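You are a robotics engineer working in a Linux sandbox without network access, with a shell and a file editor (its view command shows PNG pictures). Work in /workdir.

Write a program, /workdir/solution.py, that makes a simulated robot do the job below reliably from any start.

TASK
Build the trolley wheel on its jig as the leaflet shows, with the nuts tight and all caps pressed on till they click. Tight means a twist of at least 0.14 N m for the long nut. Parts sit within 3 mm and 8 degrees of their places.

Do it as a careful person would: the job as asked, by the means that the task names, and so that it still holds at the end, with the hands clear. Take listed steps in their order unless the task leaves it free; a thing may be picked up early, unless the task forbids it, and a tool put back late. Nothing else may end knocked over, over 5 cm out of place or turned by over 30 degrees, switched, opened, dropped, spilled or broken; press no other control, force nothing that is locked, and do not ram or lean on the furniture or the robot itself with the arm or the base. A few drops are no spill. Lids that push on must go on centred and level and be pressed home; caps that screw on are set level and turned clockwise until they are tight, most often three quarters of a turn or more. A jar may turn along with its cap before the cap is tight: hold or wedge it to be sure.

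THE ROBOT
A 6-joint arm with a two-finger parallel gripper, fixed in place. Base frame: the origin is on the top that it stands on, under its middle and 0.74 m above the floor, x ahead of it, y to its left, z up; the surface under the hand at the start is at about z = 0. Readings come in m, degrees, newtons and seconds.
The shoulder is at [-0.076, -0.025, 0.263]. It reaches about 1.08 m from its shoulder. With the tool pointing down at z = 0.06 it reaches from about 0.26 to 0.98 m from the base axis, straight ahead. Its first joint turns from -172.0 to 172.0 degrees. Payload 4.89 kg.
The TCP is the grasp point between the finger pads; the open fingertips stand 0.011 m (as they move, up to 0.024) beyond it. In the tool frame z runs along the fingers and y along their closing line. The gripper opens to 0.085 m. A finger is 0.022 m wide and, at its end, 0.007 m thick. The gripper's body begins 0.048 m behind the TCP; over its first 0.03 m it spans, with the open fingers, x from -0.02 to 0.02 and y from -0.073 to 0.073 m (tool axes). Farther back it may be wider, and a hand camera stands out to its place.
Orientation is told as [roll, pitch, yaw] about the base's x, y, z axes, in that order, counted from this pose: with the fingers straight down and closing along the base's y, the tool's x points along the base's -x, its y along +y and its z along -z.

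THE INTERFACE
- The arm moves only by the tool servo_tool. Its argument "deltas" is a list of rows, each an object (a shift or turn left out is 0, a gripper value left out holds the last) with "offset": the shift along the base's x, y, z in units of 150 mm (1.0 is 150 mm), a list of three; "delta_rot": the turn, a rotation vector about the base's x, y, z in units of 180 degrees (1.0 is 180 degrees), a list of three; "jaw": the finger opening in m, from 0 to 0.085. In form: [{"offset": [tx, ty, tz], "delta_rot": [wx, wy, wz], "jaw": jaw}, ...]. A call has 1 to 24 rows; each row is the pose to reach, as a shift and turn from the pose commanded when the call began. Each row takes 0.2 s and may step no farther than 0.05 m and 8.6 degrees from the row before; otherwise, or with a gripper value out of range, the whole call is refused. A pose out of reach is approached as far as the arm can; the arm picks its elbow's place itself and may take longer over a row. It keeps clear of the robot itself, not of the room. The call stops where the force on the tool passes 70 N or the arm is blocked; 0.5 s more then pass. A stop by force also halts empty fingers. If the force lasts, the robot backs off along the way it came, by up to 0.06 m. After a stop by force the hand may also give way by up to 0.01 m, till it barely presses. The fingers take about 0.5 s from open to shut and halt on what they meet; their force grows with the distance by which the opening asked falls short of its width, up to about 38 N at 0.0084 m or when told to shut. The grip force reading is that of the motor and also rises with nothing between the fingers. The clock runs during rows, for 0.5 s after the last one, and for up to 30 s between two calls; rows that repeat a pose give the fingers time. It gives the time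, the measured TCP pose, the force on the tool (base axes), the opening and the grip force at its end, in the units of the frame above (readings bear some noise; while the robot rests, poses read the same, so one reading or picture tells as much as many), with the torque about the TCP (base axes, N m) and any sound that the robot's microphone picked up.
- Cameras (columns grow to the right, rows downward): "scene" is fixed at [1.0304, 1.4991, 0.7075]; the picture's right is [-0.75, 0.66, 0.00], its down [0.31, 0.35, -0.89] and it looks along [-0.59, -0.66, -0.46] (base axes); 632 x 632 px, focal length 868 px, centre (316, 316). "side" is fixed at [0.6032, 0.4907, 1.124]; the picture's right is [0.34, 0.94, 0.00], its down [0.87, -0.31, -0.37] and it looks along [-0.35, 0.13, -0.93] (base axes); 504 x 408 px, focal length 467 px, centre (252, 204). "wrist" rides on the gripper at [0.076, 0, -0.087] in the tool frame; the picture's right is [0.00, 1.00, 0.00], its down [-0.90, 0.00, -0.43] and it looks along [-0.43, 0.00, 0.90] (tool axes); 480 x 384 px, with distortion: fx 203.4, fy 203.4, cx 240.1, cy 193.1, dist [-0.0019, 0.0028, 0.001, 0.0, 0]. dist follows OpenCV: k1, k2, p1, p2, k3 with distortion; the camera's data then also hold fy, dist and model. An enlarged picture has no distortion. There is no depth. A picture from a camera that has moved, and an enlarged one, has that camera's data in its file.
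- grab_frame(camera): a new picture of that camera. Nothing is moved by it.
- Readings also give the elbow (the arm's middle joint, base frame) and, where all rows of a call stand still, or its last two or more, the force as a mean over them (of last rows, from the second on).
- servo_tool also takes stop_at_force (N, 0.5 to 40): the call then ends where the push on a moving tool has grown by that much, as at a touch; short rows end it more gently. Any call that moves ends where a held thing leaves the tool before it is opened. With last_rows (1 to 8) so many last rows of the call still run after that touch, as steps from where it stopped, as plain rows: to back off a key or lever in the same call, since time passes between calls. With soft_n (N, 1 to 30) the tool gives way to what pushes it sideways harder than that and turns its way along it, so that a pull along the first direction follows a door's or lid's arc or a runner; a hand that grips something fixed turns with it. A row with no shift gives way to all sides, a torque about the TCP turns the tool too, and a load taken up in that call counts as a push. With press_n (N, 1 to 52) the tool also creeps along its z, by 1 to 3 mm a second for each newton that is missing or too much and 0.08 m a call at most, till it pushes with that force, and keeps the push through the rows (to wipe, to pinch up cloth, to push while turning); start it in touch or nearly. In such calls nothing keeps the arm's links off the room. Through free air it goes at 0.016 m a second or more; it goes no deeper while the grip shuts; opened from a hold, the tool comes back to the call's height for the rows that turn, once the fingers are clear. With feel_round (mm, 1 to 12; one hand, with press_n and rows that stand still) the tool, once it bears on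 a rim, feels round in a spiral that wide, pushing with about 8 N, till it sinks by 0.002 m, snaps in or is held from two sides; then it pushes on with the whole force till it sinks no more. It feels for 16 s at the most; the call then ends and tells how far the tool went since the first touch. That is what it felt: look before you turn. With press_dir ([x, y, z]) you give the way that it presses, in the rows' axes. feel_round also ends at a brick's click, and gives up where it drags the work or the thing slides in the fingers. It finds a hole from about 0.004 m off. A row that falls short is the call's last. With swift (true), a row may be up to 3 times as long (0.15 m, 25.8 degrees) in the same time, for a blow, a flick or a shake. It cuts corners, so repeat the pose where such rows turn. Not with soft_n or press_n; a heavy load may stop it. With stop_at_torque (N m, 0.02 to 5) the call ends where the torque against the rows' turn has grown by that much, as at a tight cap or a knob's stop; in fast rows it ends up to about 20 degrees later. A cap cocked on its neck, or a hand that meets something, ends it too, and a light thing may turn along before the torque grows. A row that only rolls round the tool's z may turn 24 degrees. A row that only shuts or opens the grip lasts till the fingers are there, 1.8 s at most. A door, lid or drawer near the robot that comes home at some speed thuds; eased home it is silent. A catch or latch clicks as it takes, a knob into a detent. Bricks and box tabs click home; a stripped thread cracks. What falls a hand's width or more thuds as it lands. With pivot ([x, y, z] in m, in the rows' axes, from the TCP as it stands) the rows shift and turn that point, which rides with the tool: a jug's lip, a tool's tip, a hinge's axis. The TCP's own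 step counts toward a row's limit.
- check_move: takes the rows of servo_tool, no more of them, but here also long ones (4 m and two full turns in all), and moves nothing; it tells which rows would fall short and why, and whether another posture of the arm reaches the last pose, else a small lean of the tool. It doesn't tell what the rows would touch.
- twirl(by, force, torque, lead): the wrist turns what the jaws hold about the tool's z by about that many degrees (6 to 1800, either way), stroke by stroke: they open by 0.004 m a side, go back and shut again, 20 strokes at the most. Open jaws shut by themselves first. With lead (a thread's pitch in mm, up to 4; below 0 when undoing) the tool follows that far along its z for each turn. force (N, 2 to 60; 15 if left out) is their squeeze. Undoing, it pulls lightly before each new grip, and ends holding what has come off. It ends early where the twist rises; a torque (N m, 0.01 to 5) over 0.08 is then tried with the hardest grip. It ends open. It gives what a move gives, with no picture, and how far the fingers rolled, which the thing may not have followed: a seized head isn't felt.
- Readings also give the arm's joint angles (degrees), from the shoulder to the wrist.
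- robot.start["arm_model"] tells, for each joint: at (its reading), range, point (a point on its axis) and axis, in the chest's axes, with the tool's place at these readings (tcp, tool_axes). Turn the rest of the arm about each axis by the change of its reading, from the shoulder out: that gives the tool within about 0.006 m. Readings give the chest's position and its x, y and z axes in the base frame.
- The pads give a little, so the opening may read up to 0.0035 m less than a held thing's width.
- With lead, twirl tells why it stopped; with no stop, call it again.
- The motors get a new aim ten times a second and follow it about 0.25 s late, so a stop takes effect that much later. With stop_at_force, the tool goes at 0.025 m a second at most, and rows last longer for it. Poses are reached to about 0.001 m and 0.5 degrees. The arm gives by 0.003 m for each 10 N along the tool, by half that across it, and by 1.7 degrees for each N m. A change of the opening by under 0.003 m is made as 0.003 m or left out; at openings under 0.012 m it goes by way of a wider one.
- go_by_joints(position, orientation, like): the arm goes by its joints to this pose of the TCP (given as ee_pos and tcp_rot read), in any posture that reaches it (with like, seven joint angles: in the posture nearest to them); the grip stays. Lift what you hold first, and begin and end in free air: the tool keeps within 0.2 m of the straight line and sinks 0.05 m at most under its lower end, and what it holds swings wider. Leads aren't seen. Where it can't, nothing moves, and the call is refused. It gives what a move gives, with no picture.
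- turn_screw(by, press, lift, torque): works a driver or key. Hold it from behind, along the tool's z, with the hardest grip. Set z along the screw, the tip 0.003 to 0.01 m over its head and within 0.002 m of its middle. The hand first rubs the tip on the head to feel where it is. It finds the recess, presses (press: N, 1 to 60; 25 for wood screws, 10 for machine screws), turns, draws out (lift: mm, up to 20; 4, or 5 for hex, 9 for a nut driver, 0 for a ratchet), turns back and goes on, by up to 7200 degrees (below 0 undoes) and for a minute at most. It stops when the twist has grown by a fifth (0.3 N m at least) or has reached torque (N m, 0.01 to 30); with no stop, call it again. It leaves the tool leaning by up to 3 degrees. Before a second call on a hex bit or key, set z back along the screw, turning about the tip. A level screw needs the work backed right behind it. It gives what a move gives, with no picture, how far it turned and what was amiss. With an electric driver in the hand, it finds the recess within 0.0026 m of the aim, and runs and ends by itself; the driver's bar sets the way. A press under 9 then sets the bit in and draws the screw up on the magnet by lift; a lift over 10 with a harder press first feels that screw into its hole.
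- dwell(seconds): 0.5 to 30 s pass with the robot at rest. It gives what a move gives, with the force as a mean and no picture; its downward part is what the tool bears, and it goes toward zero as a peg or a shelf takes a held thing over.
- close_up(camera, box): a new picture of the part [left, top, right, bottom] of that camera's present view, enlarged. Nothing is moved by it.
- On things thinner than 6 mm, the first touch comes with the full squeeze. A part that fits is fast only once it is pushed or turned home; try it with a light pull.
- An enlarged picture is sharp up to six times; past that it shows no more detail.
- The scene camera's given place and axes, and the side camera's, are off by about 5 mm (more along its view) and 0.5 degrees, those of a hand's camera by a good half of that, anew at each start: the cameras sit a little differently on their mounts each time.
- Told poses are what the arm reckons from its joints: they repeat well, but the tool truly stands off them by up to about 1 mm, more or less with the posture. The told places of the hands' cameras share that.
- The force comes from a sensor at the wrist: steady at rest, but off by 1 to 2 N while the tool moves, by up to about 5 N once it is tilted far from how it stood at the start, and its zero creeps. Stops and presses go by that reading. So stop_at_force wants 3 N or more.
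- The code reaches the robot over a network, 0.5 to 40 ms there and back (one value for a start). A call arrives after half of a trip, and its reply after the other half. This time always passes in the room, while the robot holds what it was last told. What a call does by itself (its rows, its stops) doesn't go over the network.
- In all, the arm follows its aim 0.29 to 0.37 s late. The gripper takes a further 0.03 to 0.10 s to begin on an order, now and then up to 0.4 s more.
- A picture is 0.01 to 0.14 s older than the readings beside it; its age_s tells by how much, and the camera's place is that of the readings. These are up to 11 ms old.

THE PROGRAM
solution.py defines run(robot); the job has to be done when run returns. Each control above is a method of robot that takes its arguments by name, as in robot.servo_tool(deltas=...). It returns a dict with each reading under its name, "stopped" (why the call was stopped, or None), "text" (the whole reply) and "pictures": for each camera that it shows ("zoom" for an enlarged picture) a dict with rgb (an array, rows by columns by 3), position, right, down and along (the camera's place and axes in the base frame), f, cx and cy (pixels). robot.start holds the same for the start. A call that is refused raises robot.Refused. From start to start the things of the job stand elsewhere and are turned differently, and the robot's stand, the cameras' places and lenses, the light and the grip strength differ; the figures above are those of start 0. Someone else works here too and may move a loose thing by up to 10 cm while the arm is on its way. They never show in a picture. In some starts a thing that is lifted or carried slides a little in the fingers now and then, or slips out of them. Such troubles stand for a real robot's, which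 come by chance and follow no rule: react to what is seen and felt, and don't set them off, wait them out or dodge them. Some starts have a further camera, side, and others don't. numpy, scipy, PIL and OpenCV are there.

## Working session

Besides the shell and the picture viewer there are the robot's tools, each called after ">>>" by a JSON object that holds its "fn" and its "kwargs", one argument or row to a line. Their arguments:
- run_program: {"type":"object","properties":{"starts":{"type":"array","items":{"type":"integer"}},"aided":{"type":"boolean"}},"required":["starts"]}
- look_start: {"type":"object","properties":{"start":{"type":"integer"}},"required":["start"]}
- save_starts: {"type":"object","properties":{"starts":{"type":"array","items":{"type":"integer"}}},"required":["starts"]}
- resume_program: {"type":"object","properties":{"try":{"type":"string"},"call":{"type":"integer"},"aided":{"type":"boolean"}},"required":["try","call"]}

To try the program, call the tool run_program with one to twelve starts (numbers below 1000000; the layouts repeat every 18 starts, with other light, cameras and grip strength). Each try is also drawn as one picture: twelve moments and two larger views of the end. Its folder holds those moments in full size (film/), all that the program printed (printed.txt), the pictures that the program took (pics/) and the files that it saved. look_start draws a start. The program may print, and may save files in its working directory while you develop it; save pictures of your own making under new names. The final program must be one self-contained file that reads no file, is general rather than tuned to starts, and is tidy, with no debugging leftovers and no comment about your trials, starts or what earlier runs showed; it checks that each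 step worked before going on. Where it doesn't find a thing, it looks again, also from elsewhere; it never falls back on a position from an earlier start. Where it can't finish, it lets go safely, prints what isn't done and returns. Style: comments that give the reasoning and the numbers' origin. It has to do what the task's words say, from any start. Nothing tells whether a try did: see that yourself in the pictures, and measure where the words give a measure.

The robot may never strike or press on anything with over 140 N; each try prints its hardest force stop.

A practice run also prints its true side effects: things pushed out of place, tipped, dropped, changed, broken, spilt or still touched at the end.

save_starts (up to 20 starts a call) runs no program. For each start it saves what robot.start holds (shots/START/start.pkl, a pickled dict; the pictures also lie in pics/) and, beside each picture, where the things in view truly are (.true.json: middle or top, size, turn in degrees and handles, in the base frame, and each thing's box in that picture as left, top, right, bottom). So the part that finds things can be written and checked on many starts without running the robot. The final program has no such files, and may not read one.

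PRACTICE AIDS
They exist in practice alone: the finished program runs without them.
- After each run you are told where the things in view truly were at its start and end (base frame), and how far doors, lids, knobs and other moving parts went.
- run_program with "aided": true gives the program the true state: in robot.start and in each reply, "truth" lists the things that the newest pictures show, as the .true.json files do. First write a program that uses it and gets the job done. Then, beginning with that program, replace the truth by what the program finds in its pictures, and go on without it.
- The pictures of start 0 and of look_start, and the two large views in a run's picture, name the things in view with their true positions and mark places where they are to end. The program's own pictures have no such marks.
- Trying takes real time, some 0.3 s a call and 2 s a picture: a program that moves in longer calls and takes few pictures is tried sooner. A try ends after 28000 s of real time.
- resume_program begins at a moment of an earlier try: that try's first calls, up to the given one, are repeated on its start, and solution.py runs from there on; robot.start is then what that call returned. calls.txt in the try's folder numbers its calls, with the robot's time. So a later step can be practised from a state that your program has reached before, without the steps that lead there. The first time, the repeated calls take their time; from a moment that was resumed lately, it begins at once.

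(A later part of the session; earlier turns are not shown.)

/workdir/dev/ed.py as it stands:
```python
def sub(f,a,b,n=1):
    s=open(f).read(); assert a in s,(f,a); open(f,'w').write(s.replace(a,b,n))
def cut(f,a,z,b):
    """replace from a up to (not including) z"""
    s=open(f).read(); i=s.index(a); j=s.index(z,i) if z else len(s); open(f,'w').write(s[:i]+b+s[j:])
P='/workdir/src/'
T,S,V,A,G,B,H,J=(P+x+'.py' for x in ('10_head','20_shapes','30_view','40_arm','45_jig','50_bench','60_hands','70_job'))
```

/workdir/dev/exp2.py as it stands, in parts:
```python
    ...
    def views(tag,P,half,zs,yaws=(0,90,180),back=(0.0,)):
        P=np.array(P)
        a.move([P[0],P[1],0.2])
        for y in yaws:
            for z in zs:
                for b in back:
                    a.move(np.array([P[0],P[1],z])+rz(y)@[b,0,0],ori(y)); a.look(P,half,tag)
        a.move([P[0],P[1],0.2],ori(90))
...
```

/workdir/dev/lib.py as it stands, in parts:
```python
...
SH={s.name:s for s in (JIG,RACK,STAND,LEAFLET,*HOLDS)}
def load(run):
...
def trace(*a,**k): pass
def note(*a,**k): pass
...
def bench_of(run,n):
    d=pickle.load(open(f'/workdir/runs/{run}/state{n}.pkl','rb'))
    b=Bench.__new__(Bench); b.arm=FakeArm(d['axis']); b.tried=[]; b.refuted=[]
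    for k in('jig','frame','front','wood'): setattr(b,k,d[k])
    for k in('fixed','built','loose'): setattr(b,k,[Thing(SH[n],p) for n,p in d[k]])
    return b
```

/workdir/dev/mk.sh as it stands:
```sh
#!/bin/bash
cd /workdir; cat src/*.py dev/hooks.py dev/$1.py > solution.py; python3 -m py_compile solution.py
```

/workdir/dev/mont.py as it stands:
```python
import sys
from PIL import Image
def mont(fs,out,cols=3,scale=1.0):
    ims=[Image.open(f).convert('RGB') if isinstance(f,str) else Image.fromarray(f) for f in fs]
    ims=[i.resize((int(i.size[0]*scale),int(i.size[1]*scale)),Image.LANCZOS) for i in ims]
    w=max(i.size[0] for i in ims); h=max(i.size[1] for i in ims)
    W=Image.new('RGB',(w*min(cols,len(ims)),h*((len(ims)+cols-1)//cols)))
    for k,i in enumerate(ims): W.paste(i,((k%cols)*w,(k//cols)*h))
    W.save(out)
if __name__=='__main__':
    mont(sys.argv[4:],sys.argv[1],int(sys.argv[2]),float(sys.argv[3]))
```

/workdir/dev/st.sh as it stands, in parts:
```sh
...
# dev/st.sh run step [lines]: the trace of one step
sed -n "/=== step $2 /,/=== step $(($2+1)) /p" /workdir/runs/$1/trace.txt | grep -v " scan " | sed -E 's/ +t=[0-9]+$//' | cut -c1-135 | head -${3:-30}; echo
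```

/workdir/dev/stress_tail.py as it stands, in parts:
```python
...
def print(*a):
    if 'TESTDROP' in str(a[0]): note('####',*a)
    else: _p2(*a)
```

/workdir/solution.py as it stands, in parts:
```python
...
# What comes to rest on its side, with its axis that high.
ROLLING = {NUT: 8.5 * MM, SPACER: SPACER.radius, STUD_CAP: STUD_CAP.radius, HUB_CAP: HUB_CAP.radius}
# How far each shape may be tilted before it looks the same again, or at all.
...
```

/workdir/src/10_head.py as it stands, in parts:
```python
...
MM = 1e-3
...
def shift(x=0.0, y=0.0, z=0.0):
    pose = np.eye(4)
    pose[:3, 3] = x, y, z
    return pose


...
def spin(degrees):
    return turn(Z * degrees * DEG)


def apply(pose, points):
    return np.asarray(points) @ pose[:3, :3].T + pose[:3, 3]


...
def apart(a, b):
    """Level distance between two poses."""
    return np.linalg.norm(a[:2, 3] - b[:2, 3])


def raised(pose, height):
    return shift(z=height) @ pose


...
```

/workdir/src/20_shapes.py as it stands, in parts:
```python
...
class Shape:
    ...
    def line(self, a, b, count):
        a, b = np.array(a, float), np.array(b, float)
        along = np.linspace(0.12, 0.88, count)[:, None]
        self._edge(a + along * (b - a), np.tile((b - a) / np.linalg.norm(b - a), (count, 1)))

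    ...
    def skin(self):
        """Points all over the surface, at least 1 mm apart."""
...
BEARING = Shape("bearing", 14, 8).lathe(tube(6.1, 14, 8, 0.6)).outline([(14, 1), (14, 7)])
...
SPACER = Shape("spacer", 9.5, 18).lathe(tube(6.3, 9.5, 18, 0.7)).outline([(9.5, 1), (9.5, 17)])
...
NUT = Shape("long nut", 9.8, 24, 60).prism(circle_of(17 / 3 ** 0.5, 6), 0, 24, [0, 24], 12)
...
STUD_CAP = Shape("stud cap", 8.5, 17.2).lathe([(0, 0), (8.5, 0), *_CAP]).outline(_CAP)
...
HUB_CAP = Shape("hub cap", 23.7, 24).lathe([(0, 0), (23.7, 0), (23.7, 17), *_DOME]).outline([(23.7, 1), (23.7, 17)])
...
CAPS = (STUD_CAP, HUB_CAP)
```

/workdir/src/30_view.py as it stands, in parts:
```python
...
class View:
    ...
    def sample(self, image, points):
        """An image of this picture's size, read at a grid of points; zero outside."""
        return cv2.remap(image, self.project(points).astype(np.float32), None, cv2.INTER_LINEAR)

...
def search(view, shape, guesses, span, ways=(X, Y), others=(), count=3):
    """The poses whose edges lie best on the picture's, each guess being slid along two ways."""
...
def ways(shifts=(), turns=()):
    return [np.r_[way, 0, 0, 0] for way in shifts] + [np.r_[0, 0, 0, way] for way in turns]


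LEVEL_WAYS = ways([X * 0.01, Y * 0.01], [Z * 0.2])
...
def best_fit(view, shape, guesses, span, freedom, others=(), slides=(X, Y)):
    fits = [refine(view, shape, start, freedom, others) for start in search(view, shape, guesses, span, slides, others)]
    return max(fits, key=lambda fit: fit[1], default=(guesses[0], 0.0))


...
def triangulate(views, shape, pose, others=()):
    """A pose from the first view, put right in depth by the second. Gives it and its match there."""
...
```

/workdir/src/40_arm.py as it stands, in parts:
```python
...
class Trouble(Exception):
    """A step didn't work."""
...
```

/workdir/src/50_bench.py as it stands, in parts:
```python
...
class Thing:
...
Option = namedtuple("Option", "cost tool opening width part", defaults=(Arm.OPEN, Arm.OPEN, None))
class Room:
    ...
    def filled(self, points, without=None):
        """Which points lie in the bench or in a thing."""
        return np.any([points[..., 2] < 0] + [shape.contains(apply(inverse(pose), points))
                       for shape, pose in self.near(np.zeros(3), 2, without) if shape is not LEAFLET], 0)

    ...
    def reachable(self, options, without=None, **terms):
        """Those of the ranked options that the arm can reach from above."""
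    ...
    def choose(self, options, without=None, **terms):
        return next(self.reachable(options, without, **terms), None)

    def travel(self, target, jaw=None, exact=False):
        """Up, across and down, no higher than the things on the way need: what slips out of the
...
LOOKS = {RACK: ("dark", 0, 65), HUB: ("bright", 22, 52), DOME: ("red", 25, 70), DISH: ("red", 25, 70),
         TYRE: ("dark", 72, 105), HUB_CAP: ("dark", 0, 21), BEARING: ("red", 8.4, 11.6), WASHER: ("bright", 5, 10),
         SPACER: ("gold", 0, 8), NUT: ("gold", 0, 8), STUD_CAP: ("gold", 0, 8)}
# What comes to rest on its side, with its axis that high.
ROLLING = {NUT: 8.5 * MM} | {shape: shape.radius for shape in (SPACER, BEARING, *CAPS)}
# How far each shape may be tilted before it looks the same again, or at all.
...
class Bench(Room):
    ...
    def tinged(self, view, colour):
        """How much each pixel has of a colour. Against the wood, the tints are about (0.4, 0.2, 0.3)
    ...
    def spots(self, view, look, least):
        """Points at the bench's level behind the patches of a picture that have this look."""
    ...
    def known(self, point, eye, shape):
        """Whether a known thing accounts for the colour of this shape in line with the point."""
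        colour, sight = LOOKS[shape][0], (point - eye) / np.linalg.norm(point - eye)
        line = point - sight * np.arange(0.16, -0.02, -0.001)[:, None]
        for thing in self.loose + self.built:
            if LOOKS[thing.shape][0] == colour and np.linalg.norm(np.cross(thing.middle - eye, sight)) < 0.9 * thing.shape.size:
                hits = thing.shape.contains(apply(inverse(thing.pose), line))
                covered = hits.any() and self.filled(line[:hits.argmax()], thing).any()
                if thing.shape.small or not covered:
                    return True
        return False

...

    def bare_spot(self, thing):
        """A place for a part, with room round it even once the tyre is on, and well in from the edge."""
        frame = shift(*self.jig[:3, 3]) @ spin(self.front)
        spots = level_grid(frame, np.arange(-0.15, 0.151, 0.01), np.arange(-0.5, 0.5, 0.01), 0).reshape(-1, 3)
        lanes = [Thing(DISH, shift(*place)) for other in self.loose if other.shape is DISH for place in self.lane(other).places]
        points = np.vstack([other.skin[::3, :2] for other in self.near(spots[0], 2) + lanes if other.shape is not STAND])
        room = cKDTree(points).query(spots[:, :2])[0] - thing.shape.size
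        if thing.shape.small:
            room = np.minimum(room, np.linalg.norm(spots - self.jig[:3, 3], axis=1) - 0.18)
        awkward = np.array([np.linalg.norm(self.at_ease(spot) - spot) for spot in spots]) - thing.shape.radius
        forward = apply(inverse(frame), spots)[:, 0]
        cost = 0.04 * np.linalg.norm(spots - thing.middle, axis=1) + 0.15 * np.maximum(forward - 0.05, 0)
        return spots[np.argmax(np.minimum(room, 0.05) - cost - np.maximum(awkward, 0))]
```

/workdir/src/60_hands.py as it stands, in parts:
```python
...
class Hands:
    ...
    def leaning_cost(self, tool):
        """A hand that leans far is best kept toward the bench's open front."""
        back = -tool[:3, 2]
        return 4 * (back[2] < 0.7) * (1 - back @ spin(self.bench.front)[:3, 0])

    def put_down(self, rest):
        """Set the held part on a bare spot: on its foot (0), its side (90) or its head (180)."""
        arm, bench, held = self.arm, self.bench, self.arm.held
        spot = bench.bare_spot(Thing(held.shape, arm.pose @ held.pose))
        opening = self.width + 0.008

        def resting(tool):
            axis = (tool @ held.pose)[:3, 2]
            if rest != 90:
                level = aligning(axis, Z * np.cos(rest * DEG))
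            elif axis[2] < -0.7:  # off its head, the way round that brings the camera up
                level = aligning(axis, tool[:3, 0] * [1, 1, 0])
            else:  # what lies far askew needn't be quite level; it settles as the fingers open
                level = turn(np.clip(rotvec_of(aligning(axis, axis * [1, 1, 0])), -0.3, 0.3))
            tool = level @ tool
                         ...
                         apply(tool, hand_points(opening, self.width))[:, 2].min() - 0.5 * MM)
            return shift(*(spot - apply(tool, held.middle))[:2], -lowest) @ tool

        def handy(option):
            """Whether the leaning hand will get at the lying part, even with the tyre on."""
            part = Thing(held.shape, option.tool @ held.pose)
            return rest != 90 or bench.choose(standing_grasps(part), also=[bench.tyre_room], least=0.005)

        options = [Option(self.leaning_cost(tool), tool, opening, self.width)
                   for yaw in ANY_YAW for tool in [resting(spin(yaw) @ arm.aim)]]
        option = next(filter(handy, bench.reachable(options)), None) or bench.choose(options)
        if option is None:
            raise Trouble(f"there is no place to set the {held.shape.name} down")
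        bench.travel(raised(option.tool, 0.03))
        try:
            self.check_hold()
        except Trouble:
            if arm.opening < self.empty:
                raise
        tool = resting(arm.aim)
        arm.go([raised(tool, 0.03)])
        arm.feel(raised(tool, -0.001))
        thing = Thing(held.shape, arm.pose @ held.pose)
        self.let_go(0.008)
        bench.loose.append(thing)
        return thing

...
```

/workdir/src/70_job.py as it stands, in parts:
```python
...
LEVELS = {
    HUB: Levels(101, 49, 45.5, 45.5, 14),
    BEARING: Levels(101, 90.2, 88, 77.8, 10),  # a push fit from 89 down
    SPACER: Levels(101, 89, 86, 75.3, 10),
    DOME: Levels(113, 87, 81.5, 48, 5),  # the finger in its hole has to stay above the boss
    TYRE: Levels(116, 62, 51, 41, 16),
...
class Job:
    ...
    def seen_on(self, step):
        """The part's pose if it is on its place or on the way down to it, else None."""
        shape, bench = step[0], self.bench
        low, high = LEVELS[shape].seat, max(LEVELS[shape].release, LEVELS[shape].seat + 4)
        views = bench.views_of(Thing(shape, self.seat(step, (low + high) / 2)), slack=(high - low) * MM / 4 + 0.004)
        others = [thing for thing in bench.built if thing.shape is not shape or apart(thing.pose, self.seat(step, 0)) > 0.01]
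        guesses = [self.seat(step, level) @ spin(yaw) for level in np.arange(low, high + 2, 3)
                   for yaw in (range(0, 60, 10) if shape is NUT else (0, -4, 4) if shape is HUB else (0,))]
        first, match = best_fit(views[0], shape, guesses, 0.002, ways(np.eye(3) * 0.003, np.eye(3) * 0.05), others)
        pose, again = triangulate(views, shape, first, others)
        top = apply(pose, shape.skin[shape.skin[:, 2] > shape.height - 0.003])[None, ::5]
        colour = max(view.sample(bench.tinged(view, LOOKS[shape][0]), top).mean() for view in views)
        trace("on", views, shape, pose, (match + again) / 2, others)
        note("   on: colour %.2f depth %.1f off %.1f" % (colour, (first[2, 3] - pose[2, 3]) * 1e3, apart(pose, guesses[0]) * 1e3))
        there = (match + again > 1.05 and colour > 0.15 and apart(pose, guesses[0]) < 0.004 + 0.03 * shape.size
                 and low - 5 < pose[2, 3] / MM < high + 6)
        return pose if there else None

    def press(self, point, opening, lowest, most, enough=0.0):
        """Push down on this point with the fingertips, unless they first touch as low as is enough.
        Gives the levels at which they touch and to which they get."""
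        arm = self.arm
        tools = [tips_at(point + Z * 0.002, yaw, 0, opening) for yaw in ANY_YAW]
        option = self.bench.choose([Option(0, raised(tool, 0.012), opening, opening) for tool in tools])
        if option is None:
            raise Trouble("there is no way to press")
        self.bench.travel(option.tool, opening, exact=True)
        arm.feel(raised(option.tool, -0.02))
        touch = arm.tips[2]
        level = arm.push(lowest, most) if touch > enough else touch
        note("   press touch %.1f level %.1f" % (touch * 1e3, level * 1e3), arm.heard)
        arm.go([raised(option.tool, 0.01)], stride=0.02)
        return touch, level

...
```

View /workdir/tmp/a.png

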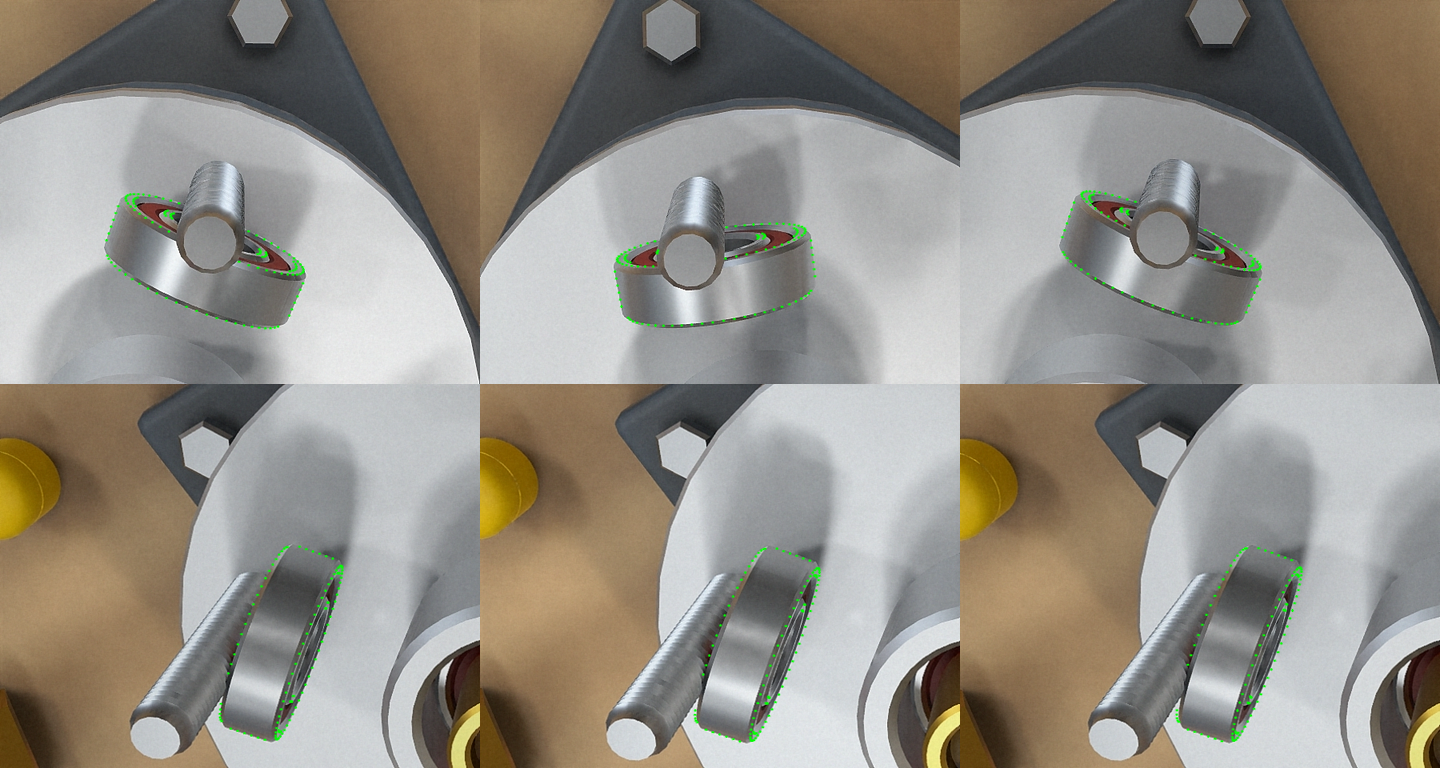

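```bash
cd /workdir/dev && python3 - <<'E'
from ed import *
sub(B,"ROLLING = {NUT: 8.5 * MM} | {shape: shape.radius for shape in (SPACER, BEARING, *CAPS)}",
"ROLLING = {NUT: 8.5 * MM, SPACER: SPACER.radius, STUD_CAP: STUD_CAP.radius, HUB_CAP: HUB_CAP.radius}")
E
cat > t.py <<'E'
from lib import *
import collections
R=collections.defaultdict(list)
for run in ('048_start0','048_start1','048_start4','048_start10','048_start13','042_start32','042_start30'):
    L=load(run)
    for n,e in L.items():
        if e['shape'] is BEARING and e['match']>0.45:
            v=e['views'][0]
            p,m=best_fit(v,BEARING,[shift(0.001,-0.001)@e['pose']],0.003,LEVEL_WAYS,e['others'])
            R[e['tag']].append((round(e['match'],2),round(m,2),round(float(apart(p,e['pose']))*1e3,2)))
for k,v in R.items(): print(k,v)
E
python3 t.py
```

```text
inspect [(np.float64(0.98), 0.95, 0.18), (np.float64(0.93), 0.97, 0.21), (np.float64(0.99), 0.96, 0.18), (np.float64(0.97), 0.95, 0.16), (np.float64(0.91), 0.91, 0.09), (np.float64(0.9), 0.89, 0.21), (np.float64(0.9), 0.91, 0.25), (np.float64(0.96), 0.98, 0.22), (np.float64(0.95), 0.97, 0.3), (np.float64(0.96), 0.97, 0.29), (np.float64(0.95), 0.91, 0.19), (np.float64(0.92), 0.9, 0.14), (np.float64(0.98), 0.96, 0.07), (np.float64(0.78), 0.8, 0.28), (np.float64(0.85), 0.85, 0.15), (np.float64(0.75), 0.8, 0.11), (np.float64(0.85), 0.81, 0.33), (np.float64(0.85), 0.84, 0.15), (np.float64(0.86), 0.84, 0.2), (np.float64(0.85), 0.8, 0.35), (np.float64(0.93), 0.92, 0.17), (np.float64(0.91), 0.91, 0.17), (np.float64(0.97), 0.97, 0.13), (np.float64(0.97), 0.95, 0.44)]
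glance [(0.86, 0.85, 0.01), (0.95, 0.94, 0.0), (0.98, 0.97, 0.0), (0.93, 0.89, 0.0), (0.96, 0.93, 0.0), (0.89, 0.86, 0.0), (0.89, 0.87, 0.0), (0.93, 0.9, 0.01), (0.92, 0.91, 0.0), (0.97, 0.94, 0.0), (0.93, 0.92, 0.0), (0.96, 0.95, 0.0), (0.95, 0.92, 0.01), (0.87, 0.83, 0.0), (0.95, 0.94, 0.0), (0.78, 0.78, 0.01), (0.93, 0.91, 0.0), (0.93, 0.92, 0.0), (0.98, 0.96, 0.0), (0.97, 0.94, 0.0)]
held [(0.93, 0.93, 0.0), (0.97, 0.97, 0.0), (0.97, 0.97, 0.0), (0.98, 0.98, 0.0), (0.97, 0.97, 0.0), (0.93, 0.93, 0.0), (0.93, 0.92, 0.0), (1.0, 0.99, 0.0), (0.98, 0.98, 0.0), (0.97, 0.97, 0.0), (0.91, 0.92, 0.0), (0.96, 0.96, 0.0), (0.96, 0.96, 0.0), (0.97, 0.97, 0.0), (0.93, 0.93, 0.0), (0.99, 0.99, 0.0), (0.99, 0.99, 0.0), (1.0, 1.0, 0.0), (0.95, 0.95, 0.0), (0.97, 0.97, 0.0), (0.94, 0.94, 0.0), (0.92, 0.92, 0.0), (0.92, 0.92, 0.0), (0.89, 0.88, 0.01), (0.89, 0.89, 0.0), (0.81, 0.8, 0.01), (0.95, 0.94, 0.0), (0.92, 0.9, 0.0), (0.97, 0.95, 0.0), (0.98, 0.98, 0.0), (0.96, 0.95, 0.0), (0.96, 0.94, 0.01), (0.93, 0.93, 0.0), (0.99, 0.98, 0.0)]
on [(0.99, 0.99, 0.09), (0.99, 0.99, 0.07), (0.75, 0.83, 0.63), (0.99, 0.97, 0.22), (0.75, 0.91, 0.44), (0.48, 0.63, 0.68), (0.97, 0.97, 0.1), (0.97, 0.93, 0.04), (0.98, 0.98, 0.22), (0.69, 0.42, 2.16), (0.56, 0.63, 0.51), (0.62, 0.92, 0.35), (0.75, 0.47, 0.37), (0.99, 0.97, 0.02), (0.94, 0.97, 0.23), (0.97, 0.98, 0.11)]
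```

```bash
cd /workdir && grep -H -A1 " on bearing" runs/04[28]_*/trace.txt | grep -v '^--' | paste - - | sed -E 's/runs\/([^/]*)\/trace.txt[:-]/\1/; s/runs\/[^ ]*//; s/ +t=[0-9]+//' | awk '{for(i=1;i<=NF;i++) if($i~/^m=/){m=substr($i,3)+0; if(m<0.85) print}}' | cut -c1-170
```

```text
042_start18  [46] on bearing [200.0, 499.9, 85.0] yaw 45.2 tilt 0.3 m=0.74	   on: colour 0.33 depth 3.0 off 1.0
042_start20  [91] on bearing [497.6, -98.0, 86.0] yaw 44.9 tilt 0.6 m=0.20	   on: colour 0.00 depth 4.4 off 3.2
042_start23  [45] on bearing [199.8, 499.7, 84.8] yaw 44.8 tilt 0.3 m=0.69	   on: colour 0.31 depth 1.9 off 0.3
042_start23  [63] on bearing [200.1, 500.4, 88.0] yaw 44.8 tilt 1.8 m=0.61	   on: colour 0.31 depth -11.7 off 0.4
042_start29  [63] on bearing [201.2, 499.7, 86.3] yaw 44.8 tilt 1.5 m=0.24	   on: colour 0.00 depth 5.7 off 1.5
042_start29  [104] on bearing [201.2, 501.1, 83.8] yaw 45.0 tilt 0.1 m=0.74	   on: colour 0.37 depth -2.0 off 1.7
042_start31  [44] on bearing [199.8, 500.1, 88.2] yaw 45.0 tilt 0.7 m=0.72	   on: colour 0.30 depth -6.6 off 0.4
042_start32  [48] on bearing [201.2, 500.5, 87.6] yaw 44.9 tilt 0.3 m=0.75	   on: colour 0.31 depth 1.8 off 0.7
048_start1  [81] on bearing [199.6, 499.7, 89.1] yaw 45.4 tilt 0.2 m=0.75	   on: colour 0.30 depth -8.5 off 0.2
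048_start10  [39] on bearing [197.7, 497.8, 81.2] yaw 44.8 tilt 1.2 m=0.21	   on: colour 0.00 depth -1.3 off 2.3
048_start11  [83] on bearing [200.8, 499.9, 64.6] yaw 44.9 tilt 0.9 m=0.64	   on: colour 0.28 depth 12.5 off 0.7
048_start11  [123] on bearing [200.0, 501.2, 68.6] yaw 45.0 tilt 2.9 m=0.43	   on: colour 0.25 depth 10.2 off 0.8
048_start11  [162] on bearing [201.3, 498.1, 71.7] yaw 44.9 tilt 1.8 m=0.40	   on: colour 0.21 depth 9.4 off 2.6
048_start11  [201] on bearing [201.1, 501.0, 63.8] yaw 44.9 tilt 1.8 m=0.63	   on: colour 0.22 depth 14.5 off 0.9
048_start11  [243] on bearing [200.0, 499.5, 67.8] yaw 44.9 tilt 2.9 m=0.51	   on: colour 0.27 depth 12.5 off 1.1
048_start11  [267] on bearing [199.8, 500.8, 64.2] yaw 45.0 tilt 1.1 m=0.61	   on: colour 0.21 depth 12.9 off 0.7
048_start11  [308] on bearing [199.4, 500.1, 69.6] yaw 44.9 tilt 3.5 m=0.47	   on: colour 0.23 depth 11.3 off 1.0
048_start11  [348] on bearing [201.0, 500.9, 64.2] yaw 44.9 tilt 1.1 m=0.62	   on: colour 0.22 depth 13.1 off 0.8
048_start11  [390] on bearing [200.1, 499.1, 67.2] yaw 45.0 tilt 1.9 m=0.55	   on: colour 0.26 depth 13.2 off 1.4
048_start11  [433] on bearing [199.9, 499.7, 64.5] yaw 45.0 tilt 1.1 m=0.61	   on: colour 0.24 depth 12.9 off 0.9
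048_start11  [470] on bearing [199.7, 499.9, 68.7] yaw 44.9 tilt 3.0 m=0.42	   on: colour 0.23 depth 9.5 off 0.8
048_start13  [46] on bearing [199.1, 497.7, 85.4] yaw 45.0 tilt 1.5 m=0.24	   on: colour 0.00 depth 6.5 off 2.6
048_start13  [90] on bearing [198.8, 500.5, 86.9] yaw 45.1 tilt 0.8 m=0.69	   on: colour 0.31 depth -0.6 off 1.4
048_start13  [291] on bearing [199.4, 500.0, 68.2] yaw 45.0 tilt 2.6 m=0.56	   on: colour 0.16 depth 9.0 off 0.7
048_start13  [332] on bearing [200.3, 500.4, 87.8] yaw 45.1 tilt 0.9 m=0.62	   on: colour 0.28 depth -11.5 off 0.3
048_start4  [48] on bearing [198.4, 501.9, 87.5] yaw 44.8 tilt 0.7 m=0.18	   on: colour 0.00 depth -0.6 off 2.5
048_start4  [78] on bearing [198.4, 498.3, 85.6] yaw 44.9 tilt 0.8 m=0.20	   on: colour 0.00 depth -1.0 off 3.4
048_start4  [110] on bearing [201.0, 501.0, 88.3] yaw 44.9 tilt 0.7 m=0.75	   on: colour 0.30 depth -7.0 off 0.4
048_start4  [158] on bearing [200.1, 500.2, 69.9] yaw 45.0 tilt 1.4 m=0.48	   on: colour 0.19 depth 8.2 off 0.8
```

```bash
cd /workdir/dev && cat > t.py <<'E'
from lib import *
import collections,os,re
from multiprocessing import Pool
def one(run):
    out=[]
    L=load(run); T=open(f'../runs/{run}/trace.txt').read()
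    for n,e in L.items():
        if e['tag']=='on':
            s=e['shape']; fr=ways(np.eye(3)*0.001,np.eye(3)*0.05)
            ms=[best_fit(v,s,[e['pose']],0.001,fr,e['others'])[1] for v in e['views']]
            m=re.search(r'\[%d\] on .*\n   on: colour (\S+) depth (\S+) off (\S+)'%n,T)
            out.append((run,n,s.name,float(e['match']),float(np.mean(ms)),float(m[1]),float(m[2]),float(m[3]),e['pose'][2,3]*1e3))
    return out
runs=[r for r in sorted(os.listdir('../runs')) if r[:3] in('042','048')]
with Pool(2) as p: R=sum(p.map(one,runs),[])
pickle.dump(R,open('../tmp/on.pkl','wb'))
E
time python3 t.py; python3 - <<'E'
import pickle,collections,numpy as np
R=pickle.load(open('/workdir/tmp/on.pkl','rb'))
D=collections.defaultdict(list)
for r in R: D[r[2]].append(r)
for k,v in D.items():
    print('==',k,len(v))
    for r in sorted(v,key=lambda r:r[4]):
        if 0.42<max(r[3],r[4]) and min(r[3],r[4])<0.68: print('  %s %d old %.2f new %.2f col %.2f depth %.1f off %.1f z %.1f'%(r[0],r[1],*r[3:]))
E
```

```text
== hub 22
== bearing 54
  048_start11 162 old 0.40 new 0.49 col 0.21 depth 9.4 off 2.6 z 71.7
  048_start11 308 old 0.47 new 0.69 col 0.23 depth 11.3 off 1.0 z 69.6
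  048_start4 158 old 0.48 new 0.73 col 0.19 depth 8.2 off 0.8 z 69.9
  048_start11 123 old 0.43 new 0.75 col 0.25 depth 10.2 off 0.8 z 68.6
  048_start13 291 old 0.56 new 0.79 col 0.16 depth 9.0 off 0.7 z 68.2
  048_start11 470 old 0.42 new 0.81 col 0.23 depth 9.5 off 0.8 z 68.7
  048_start11 201 old 0.63 new 0.81 col 0.22 depth 14.5 off 0.9 z 63.8
  048_start11 348 old 0.62 new 0.82 col 0.22 depth 13.1 off 0.8 z 64.2
  048_start11 83 old 0.64 new 0.82 col 0.28 depth 12.5 off 0.7 z 64.6
  048_start11 267 old 0.61 new 0.84 col 0.21 depth 12.9 off 0.7 z 64.2
  048_start11 433 old 0.61 new 0.84 col 0.24 depth 12.9 off 0.9 z 64.5
  048_start11 243 old 0.51 new 0.85 col 0.27 depth 12.5 off 1.1 z 67.8
  048_start11 390 old 0.55 new 0.87 col 0.26 depth 13.2 off 1.4 z 67.2
  048_start13 332 old 0.62 new 0.93 col 0.28 depth -11.5 off 0.3 z 87.8
  042_start23 63 old 0.61 new 0.97 col 0.31 depth -11.7 off 0.4 z 88.0
== spacer 24
  048_start13 234 old 0.46 new 0.44 col 0.00 depth 9.1 off 1.6 z 72.0
  048_start13 149 old 0.48 new 0.46 col 0.00 depth 11.9 off 1.6 z 69.3
  048_start4 117 old 0.52 new 0.46 col 0.00 depth 11.4 off 0.7 z 69.7
  048_start11 49 old 0.54 new 0.48 col 0.00 depth 3.0 off 1.8 z 73.1
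  048_start13 97 old 0.50 new 0.50 col 0.00 depth 7.1 off 0.4 z 69.9
  048_start13 191 old 0.48 new 0.59 col 0.00 depth 10.6 off 1.8 z 66.9
== lower rim half 22
== tyre 20
== upper rim half 23
  042_start25 132 old 0.59 new 0.47 col 0.13 depth 4.4 off 1.2 z 64.8
  042_start25 200 old 0.62 new 0.48 col 0.13 depth 5.1 off 1.1 z 64.4
  042_start25 105 old 0.61 new 0.48 col 0.13 depth 4.6 off 1.0 z 64.9
  042_start25 222 old 0.61 new 0.49 col 0.11 depth 4.3 off 1.2 z 65.3
  042_start25 178 old 0.62 new 0.52 col 0.12 depth 4.7 off 1.2 z 64.9
  042_start25 154 old 0.58 new 0.54 col 0.13 depth 4.9 off 1.1 z 64.7
== washer 97
== long nut 384
== stud cap 76
  048_start13 884 old 0.44 new 0.16 col 0.54 depth 13.4 off 0.8 z 83.8
  048_start1 434 old 0.61 new 0.21 col 0.56 depth 12.5 off 0.4 z 84.2
  048_start10 453 old 0.46 new 0.37 col 0.60 depth 3.9 off 1.1 z 93.7
  048_start1 425 old 0.45 new 0.38 col 0.58 depth 9.4 off 0.8 z 85.5
  048_start13 854 old 0.43 new 0.39 col 0.57 depth 12.3 off 0.7 z 85.1
  048_start10 430 old 0.43 new 0.40 col 0.57 depth 11.2 off 1.9 z 87.0
  048_start4 594 old 0.46 new 0.40 col 0.57 depth 11.9 off 1.4 z 86.3
  048_start1 393 old 0.42 new 0.40 col 0.63 depth 8.7 off 0.9 z 88.2
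  048_start13 805 old 0.45 new 0.41 col 0.57 depth 12.2 off 0.2 z 85.0
  048_start13 803 old 0.50 new 0.41 col 0.57 depth 13.2 off 1.3 z 85.6
  048_start13 819 old 0.49 new 0.43 col 0.53 depth 11.7 off 1.8 z 86.9
== hub cap 37
real	1m10.627s
user	2m9.410s
sys	0m7.927s
```

```bash
cd /workdir/dev && python3 - <<'E'
from lib import *
import collections
R=pickle.load(open('/workdir/tmp/on.pkl','rb'))
D=collections.defaultdict(list)
for r in R:
    s=SH[r[2]]; low=LEVELS[s].seat
    if r[3]>0.525 and r[5]>0.15 and r[7]<4+30*s.size and r[8]>low-5: D[r[2]].append(r)
for k,v in D.items():
    low=LEVELS[SH[k]].seat
    print(k,len(v),'old',np.round(sorted(r[3] for r in v)[:3],2),'new',np.round(sorted(r[4] for r in v)[:4],2),'col',sorted(r[5] for r in v)[:3],'z',np.round(sorted(r[8]-low for r in v)[:3],1))
E
```

```text
hub 18 old [0.87 0.91 0.94] new [0.86 0.9  0.93 0.94] col [0.61, 0.63, 0.68] z [-2.  -1.8 -1.4]
bearing 35 old [0.61 0.62 0.69] new [0.69 0.71 0.72 0.73] col [0.28, 0.29, 0.29] z [6.  7.  7.2]
spacer 18 old [0.83 0.84 0.9 ] new [0.81 0.84 0.9  0.9 ] col [0.92, 0.94, 0.96] z [9.2 9.2 9.2]
lower rim half 17 old [0.73 0.78 0.8 ] new [0.73 0.77 0.78 0.8 ] col [0.93, 0.93, 0.93] z [-1.5 -1.1 -0.5]
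tyre 17 old [0.73 0.81 0.86] new [0.73 0.81 0.86 0.88] col [0.72, 0.73, 0.73] z [-2.  -1.5 -1.3]
upper rim half 17 old [0.77 0.84 0.86] new [0.78 0.84 0.85 0.86] col [1.0, 1.0, 1.0] z [-1.3 -1.3 -1.1]
washer 67 old [0.92 0.92 0.92] new [0.92 0.92 0.92 0.92] col [0.66, 0.67, 0.7] z [-1.4 -1.3 -1.2]
long nut 366 old [0.7  0.73 0.75] new [0.74 0.83 0.84 0.84] col [0.77, 0.77, 0.77] z [-1.8 -1.8 -1.8]
stud cap 64 old [0.82 0.83 0.83] new [0.81 0.82 0.82 0.83] col [0.93, 0.93, 0.93] z [0.8 1.1 1.2]
hub cap 15 old [0.86 0.86 0.9 ] new [0.85 0.86 0.9  0.91] col [0.71, 0.74, 0.76] z [0.4 0.9 0.9]
```

```bash
cd /workdir/dev && python3 - <<'E'
from ed import *
cut(J,'        first, match = best_fit(views[0], shape, guesses, 0.002,','    def press(','''        first, _ = best_fit(views[0], shape, guesses, 0.002, ways(np.eye(3) * 0.003, np.eye(3) * 0.05), others)
        pose, _ = triangulate(views, shape, first, others)
        freedom = ways(np.eye(3) * MM, np.eye(3) * 0.05)
        match = np.mean([best_fit(view, shape, [pose], MM, freedom, others)[1] for view in views])
        top = apply(pose, shape.skin[shape.skin[:, 2] > shape.height - 0.003])[None, ::5]
        colour = max(view.sample(bench.tinged(view, LOOKS[shape][0]), top).mean() for view in views)
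        trace("on", views, shape, pose, match, others)
        note("   on: colour %.2f depth %.1f off %.1f" % (colour, (first[2, 3] - pose[2, 3]) * 1e3, apart(pose, guesses[0]) * 1e3))
        # A part that is there matches 0.7 and more. What lies under its place matches less, or has
        # another colour, or is too low.
        there = (match > 0.6 and colour > 0.15 and apart(pose, guesses[0]) < 0.004 + 0.03 * shape.size
                 and low - 4 < pose[2, 3] / MM < high + 6)
        return pose if there else None

''')
sub(B,'''                covered = hits.any() and self.filled(line[:hits.argmax()], thing).any()
                if thing.shape.small or not covered:
''','''                # The line to a large ring's spot goes through its hole.
                in_sight = not self.filled(line[:hits.argmax()], thing).any() if hits.any() else not shape.small
                if thing.shape.small or in_sight:
''')
sub(B,'''    def bare_spot(self, thing):
        """A place for a part, with room round it even once the tyre is on, and well in from the edge."""''',
'''    def bare_spots(self, thing):
        """The four best places for a part: with room round it even once the tyre is on, and well in
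        from the bench's edge."""''')
sub(B,'''        return spots[np.argmax(np.minimum(room, 0.05) - cost - np.maximum(awkward, 0))]
''','''        worth = np.minimum(room, 0.05) - cost - np.maximum(awkward, 0)
        for _ in range(4):
            yield (best := spots[np.argmax(worth)])
            worth[np.linalg.norm(spots - best, axis=1) < 0.08] = -1
''')
sub(H,'''        spot = bench.bare_spot(Thing(held.shape, arm.pose @ held.pose))
        opening = self.width + 0.008

        def resting(tool):''','''        opening = self.width + 0.008

        def resting(tool, spot):''')
cut(H,'''        options = [Option(self.leaning_cost(tool), tool, opening, self.width)
                   for yaw in ANY_YAW for tool in [resting(''','''        bench.travel(raised(option.tool, 0.03))
        try:''','''        for spot in bench.bare_spots(Thing(held.shape, arm.pose @ held.pose)):
            options = [Option(self.leaning_cost(tool), tool, opening, self.width)
                       for yaw in ANY_YAW for tool in [resting(spin(yaw) @ arm.aim, spot)]]
            if option := next(filter(handy, bench.reachable(options)), None) or bench.choose(options):
                break
        else:
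            raise Trouble(f"there is no place to set the {held.shape.name} down")
''')
sub(H,"tool = resting(arm.aim)","tool = resting(arm.aim, spot)")
E
cd /workdir && dev/mk.sh full && cd dev && python3 - <<'E'
from lib import *
b=bench_of('048_start13',2)
print([np.round(s,3) for s in b.bare_spots(Thing(SPACER,shift(0.13,0.7,0)))])
E
```

```text
[array([0.129, 0.72 , 0.   ]), array([0.129, 0.8  , 0.   ]), array([0.06, 0.68, 0.  ]), array([0.059, 0.76 , 0.   ])]
```

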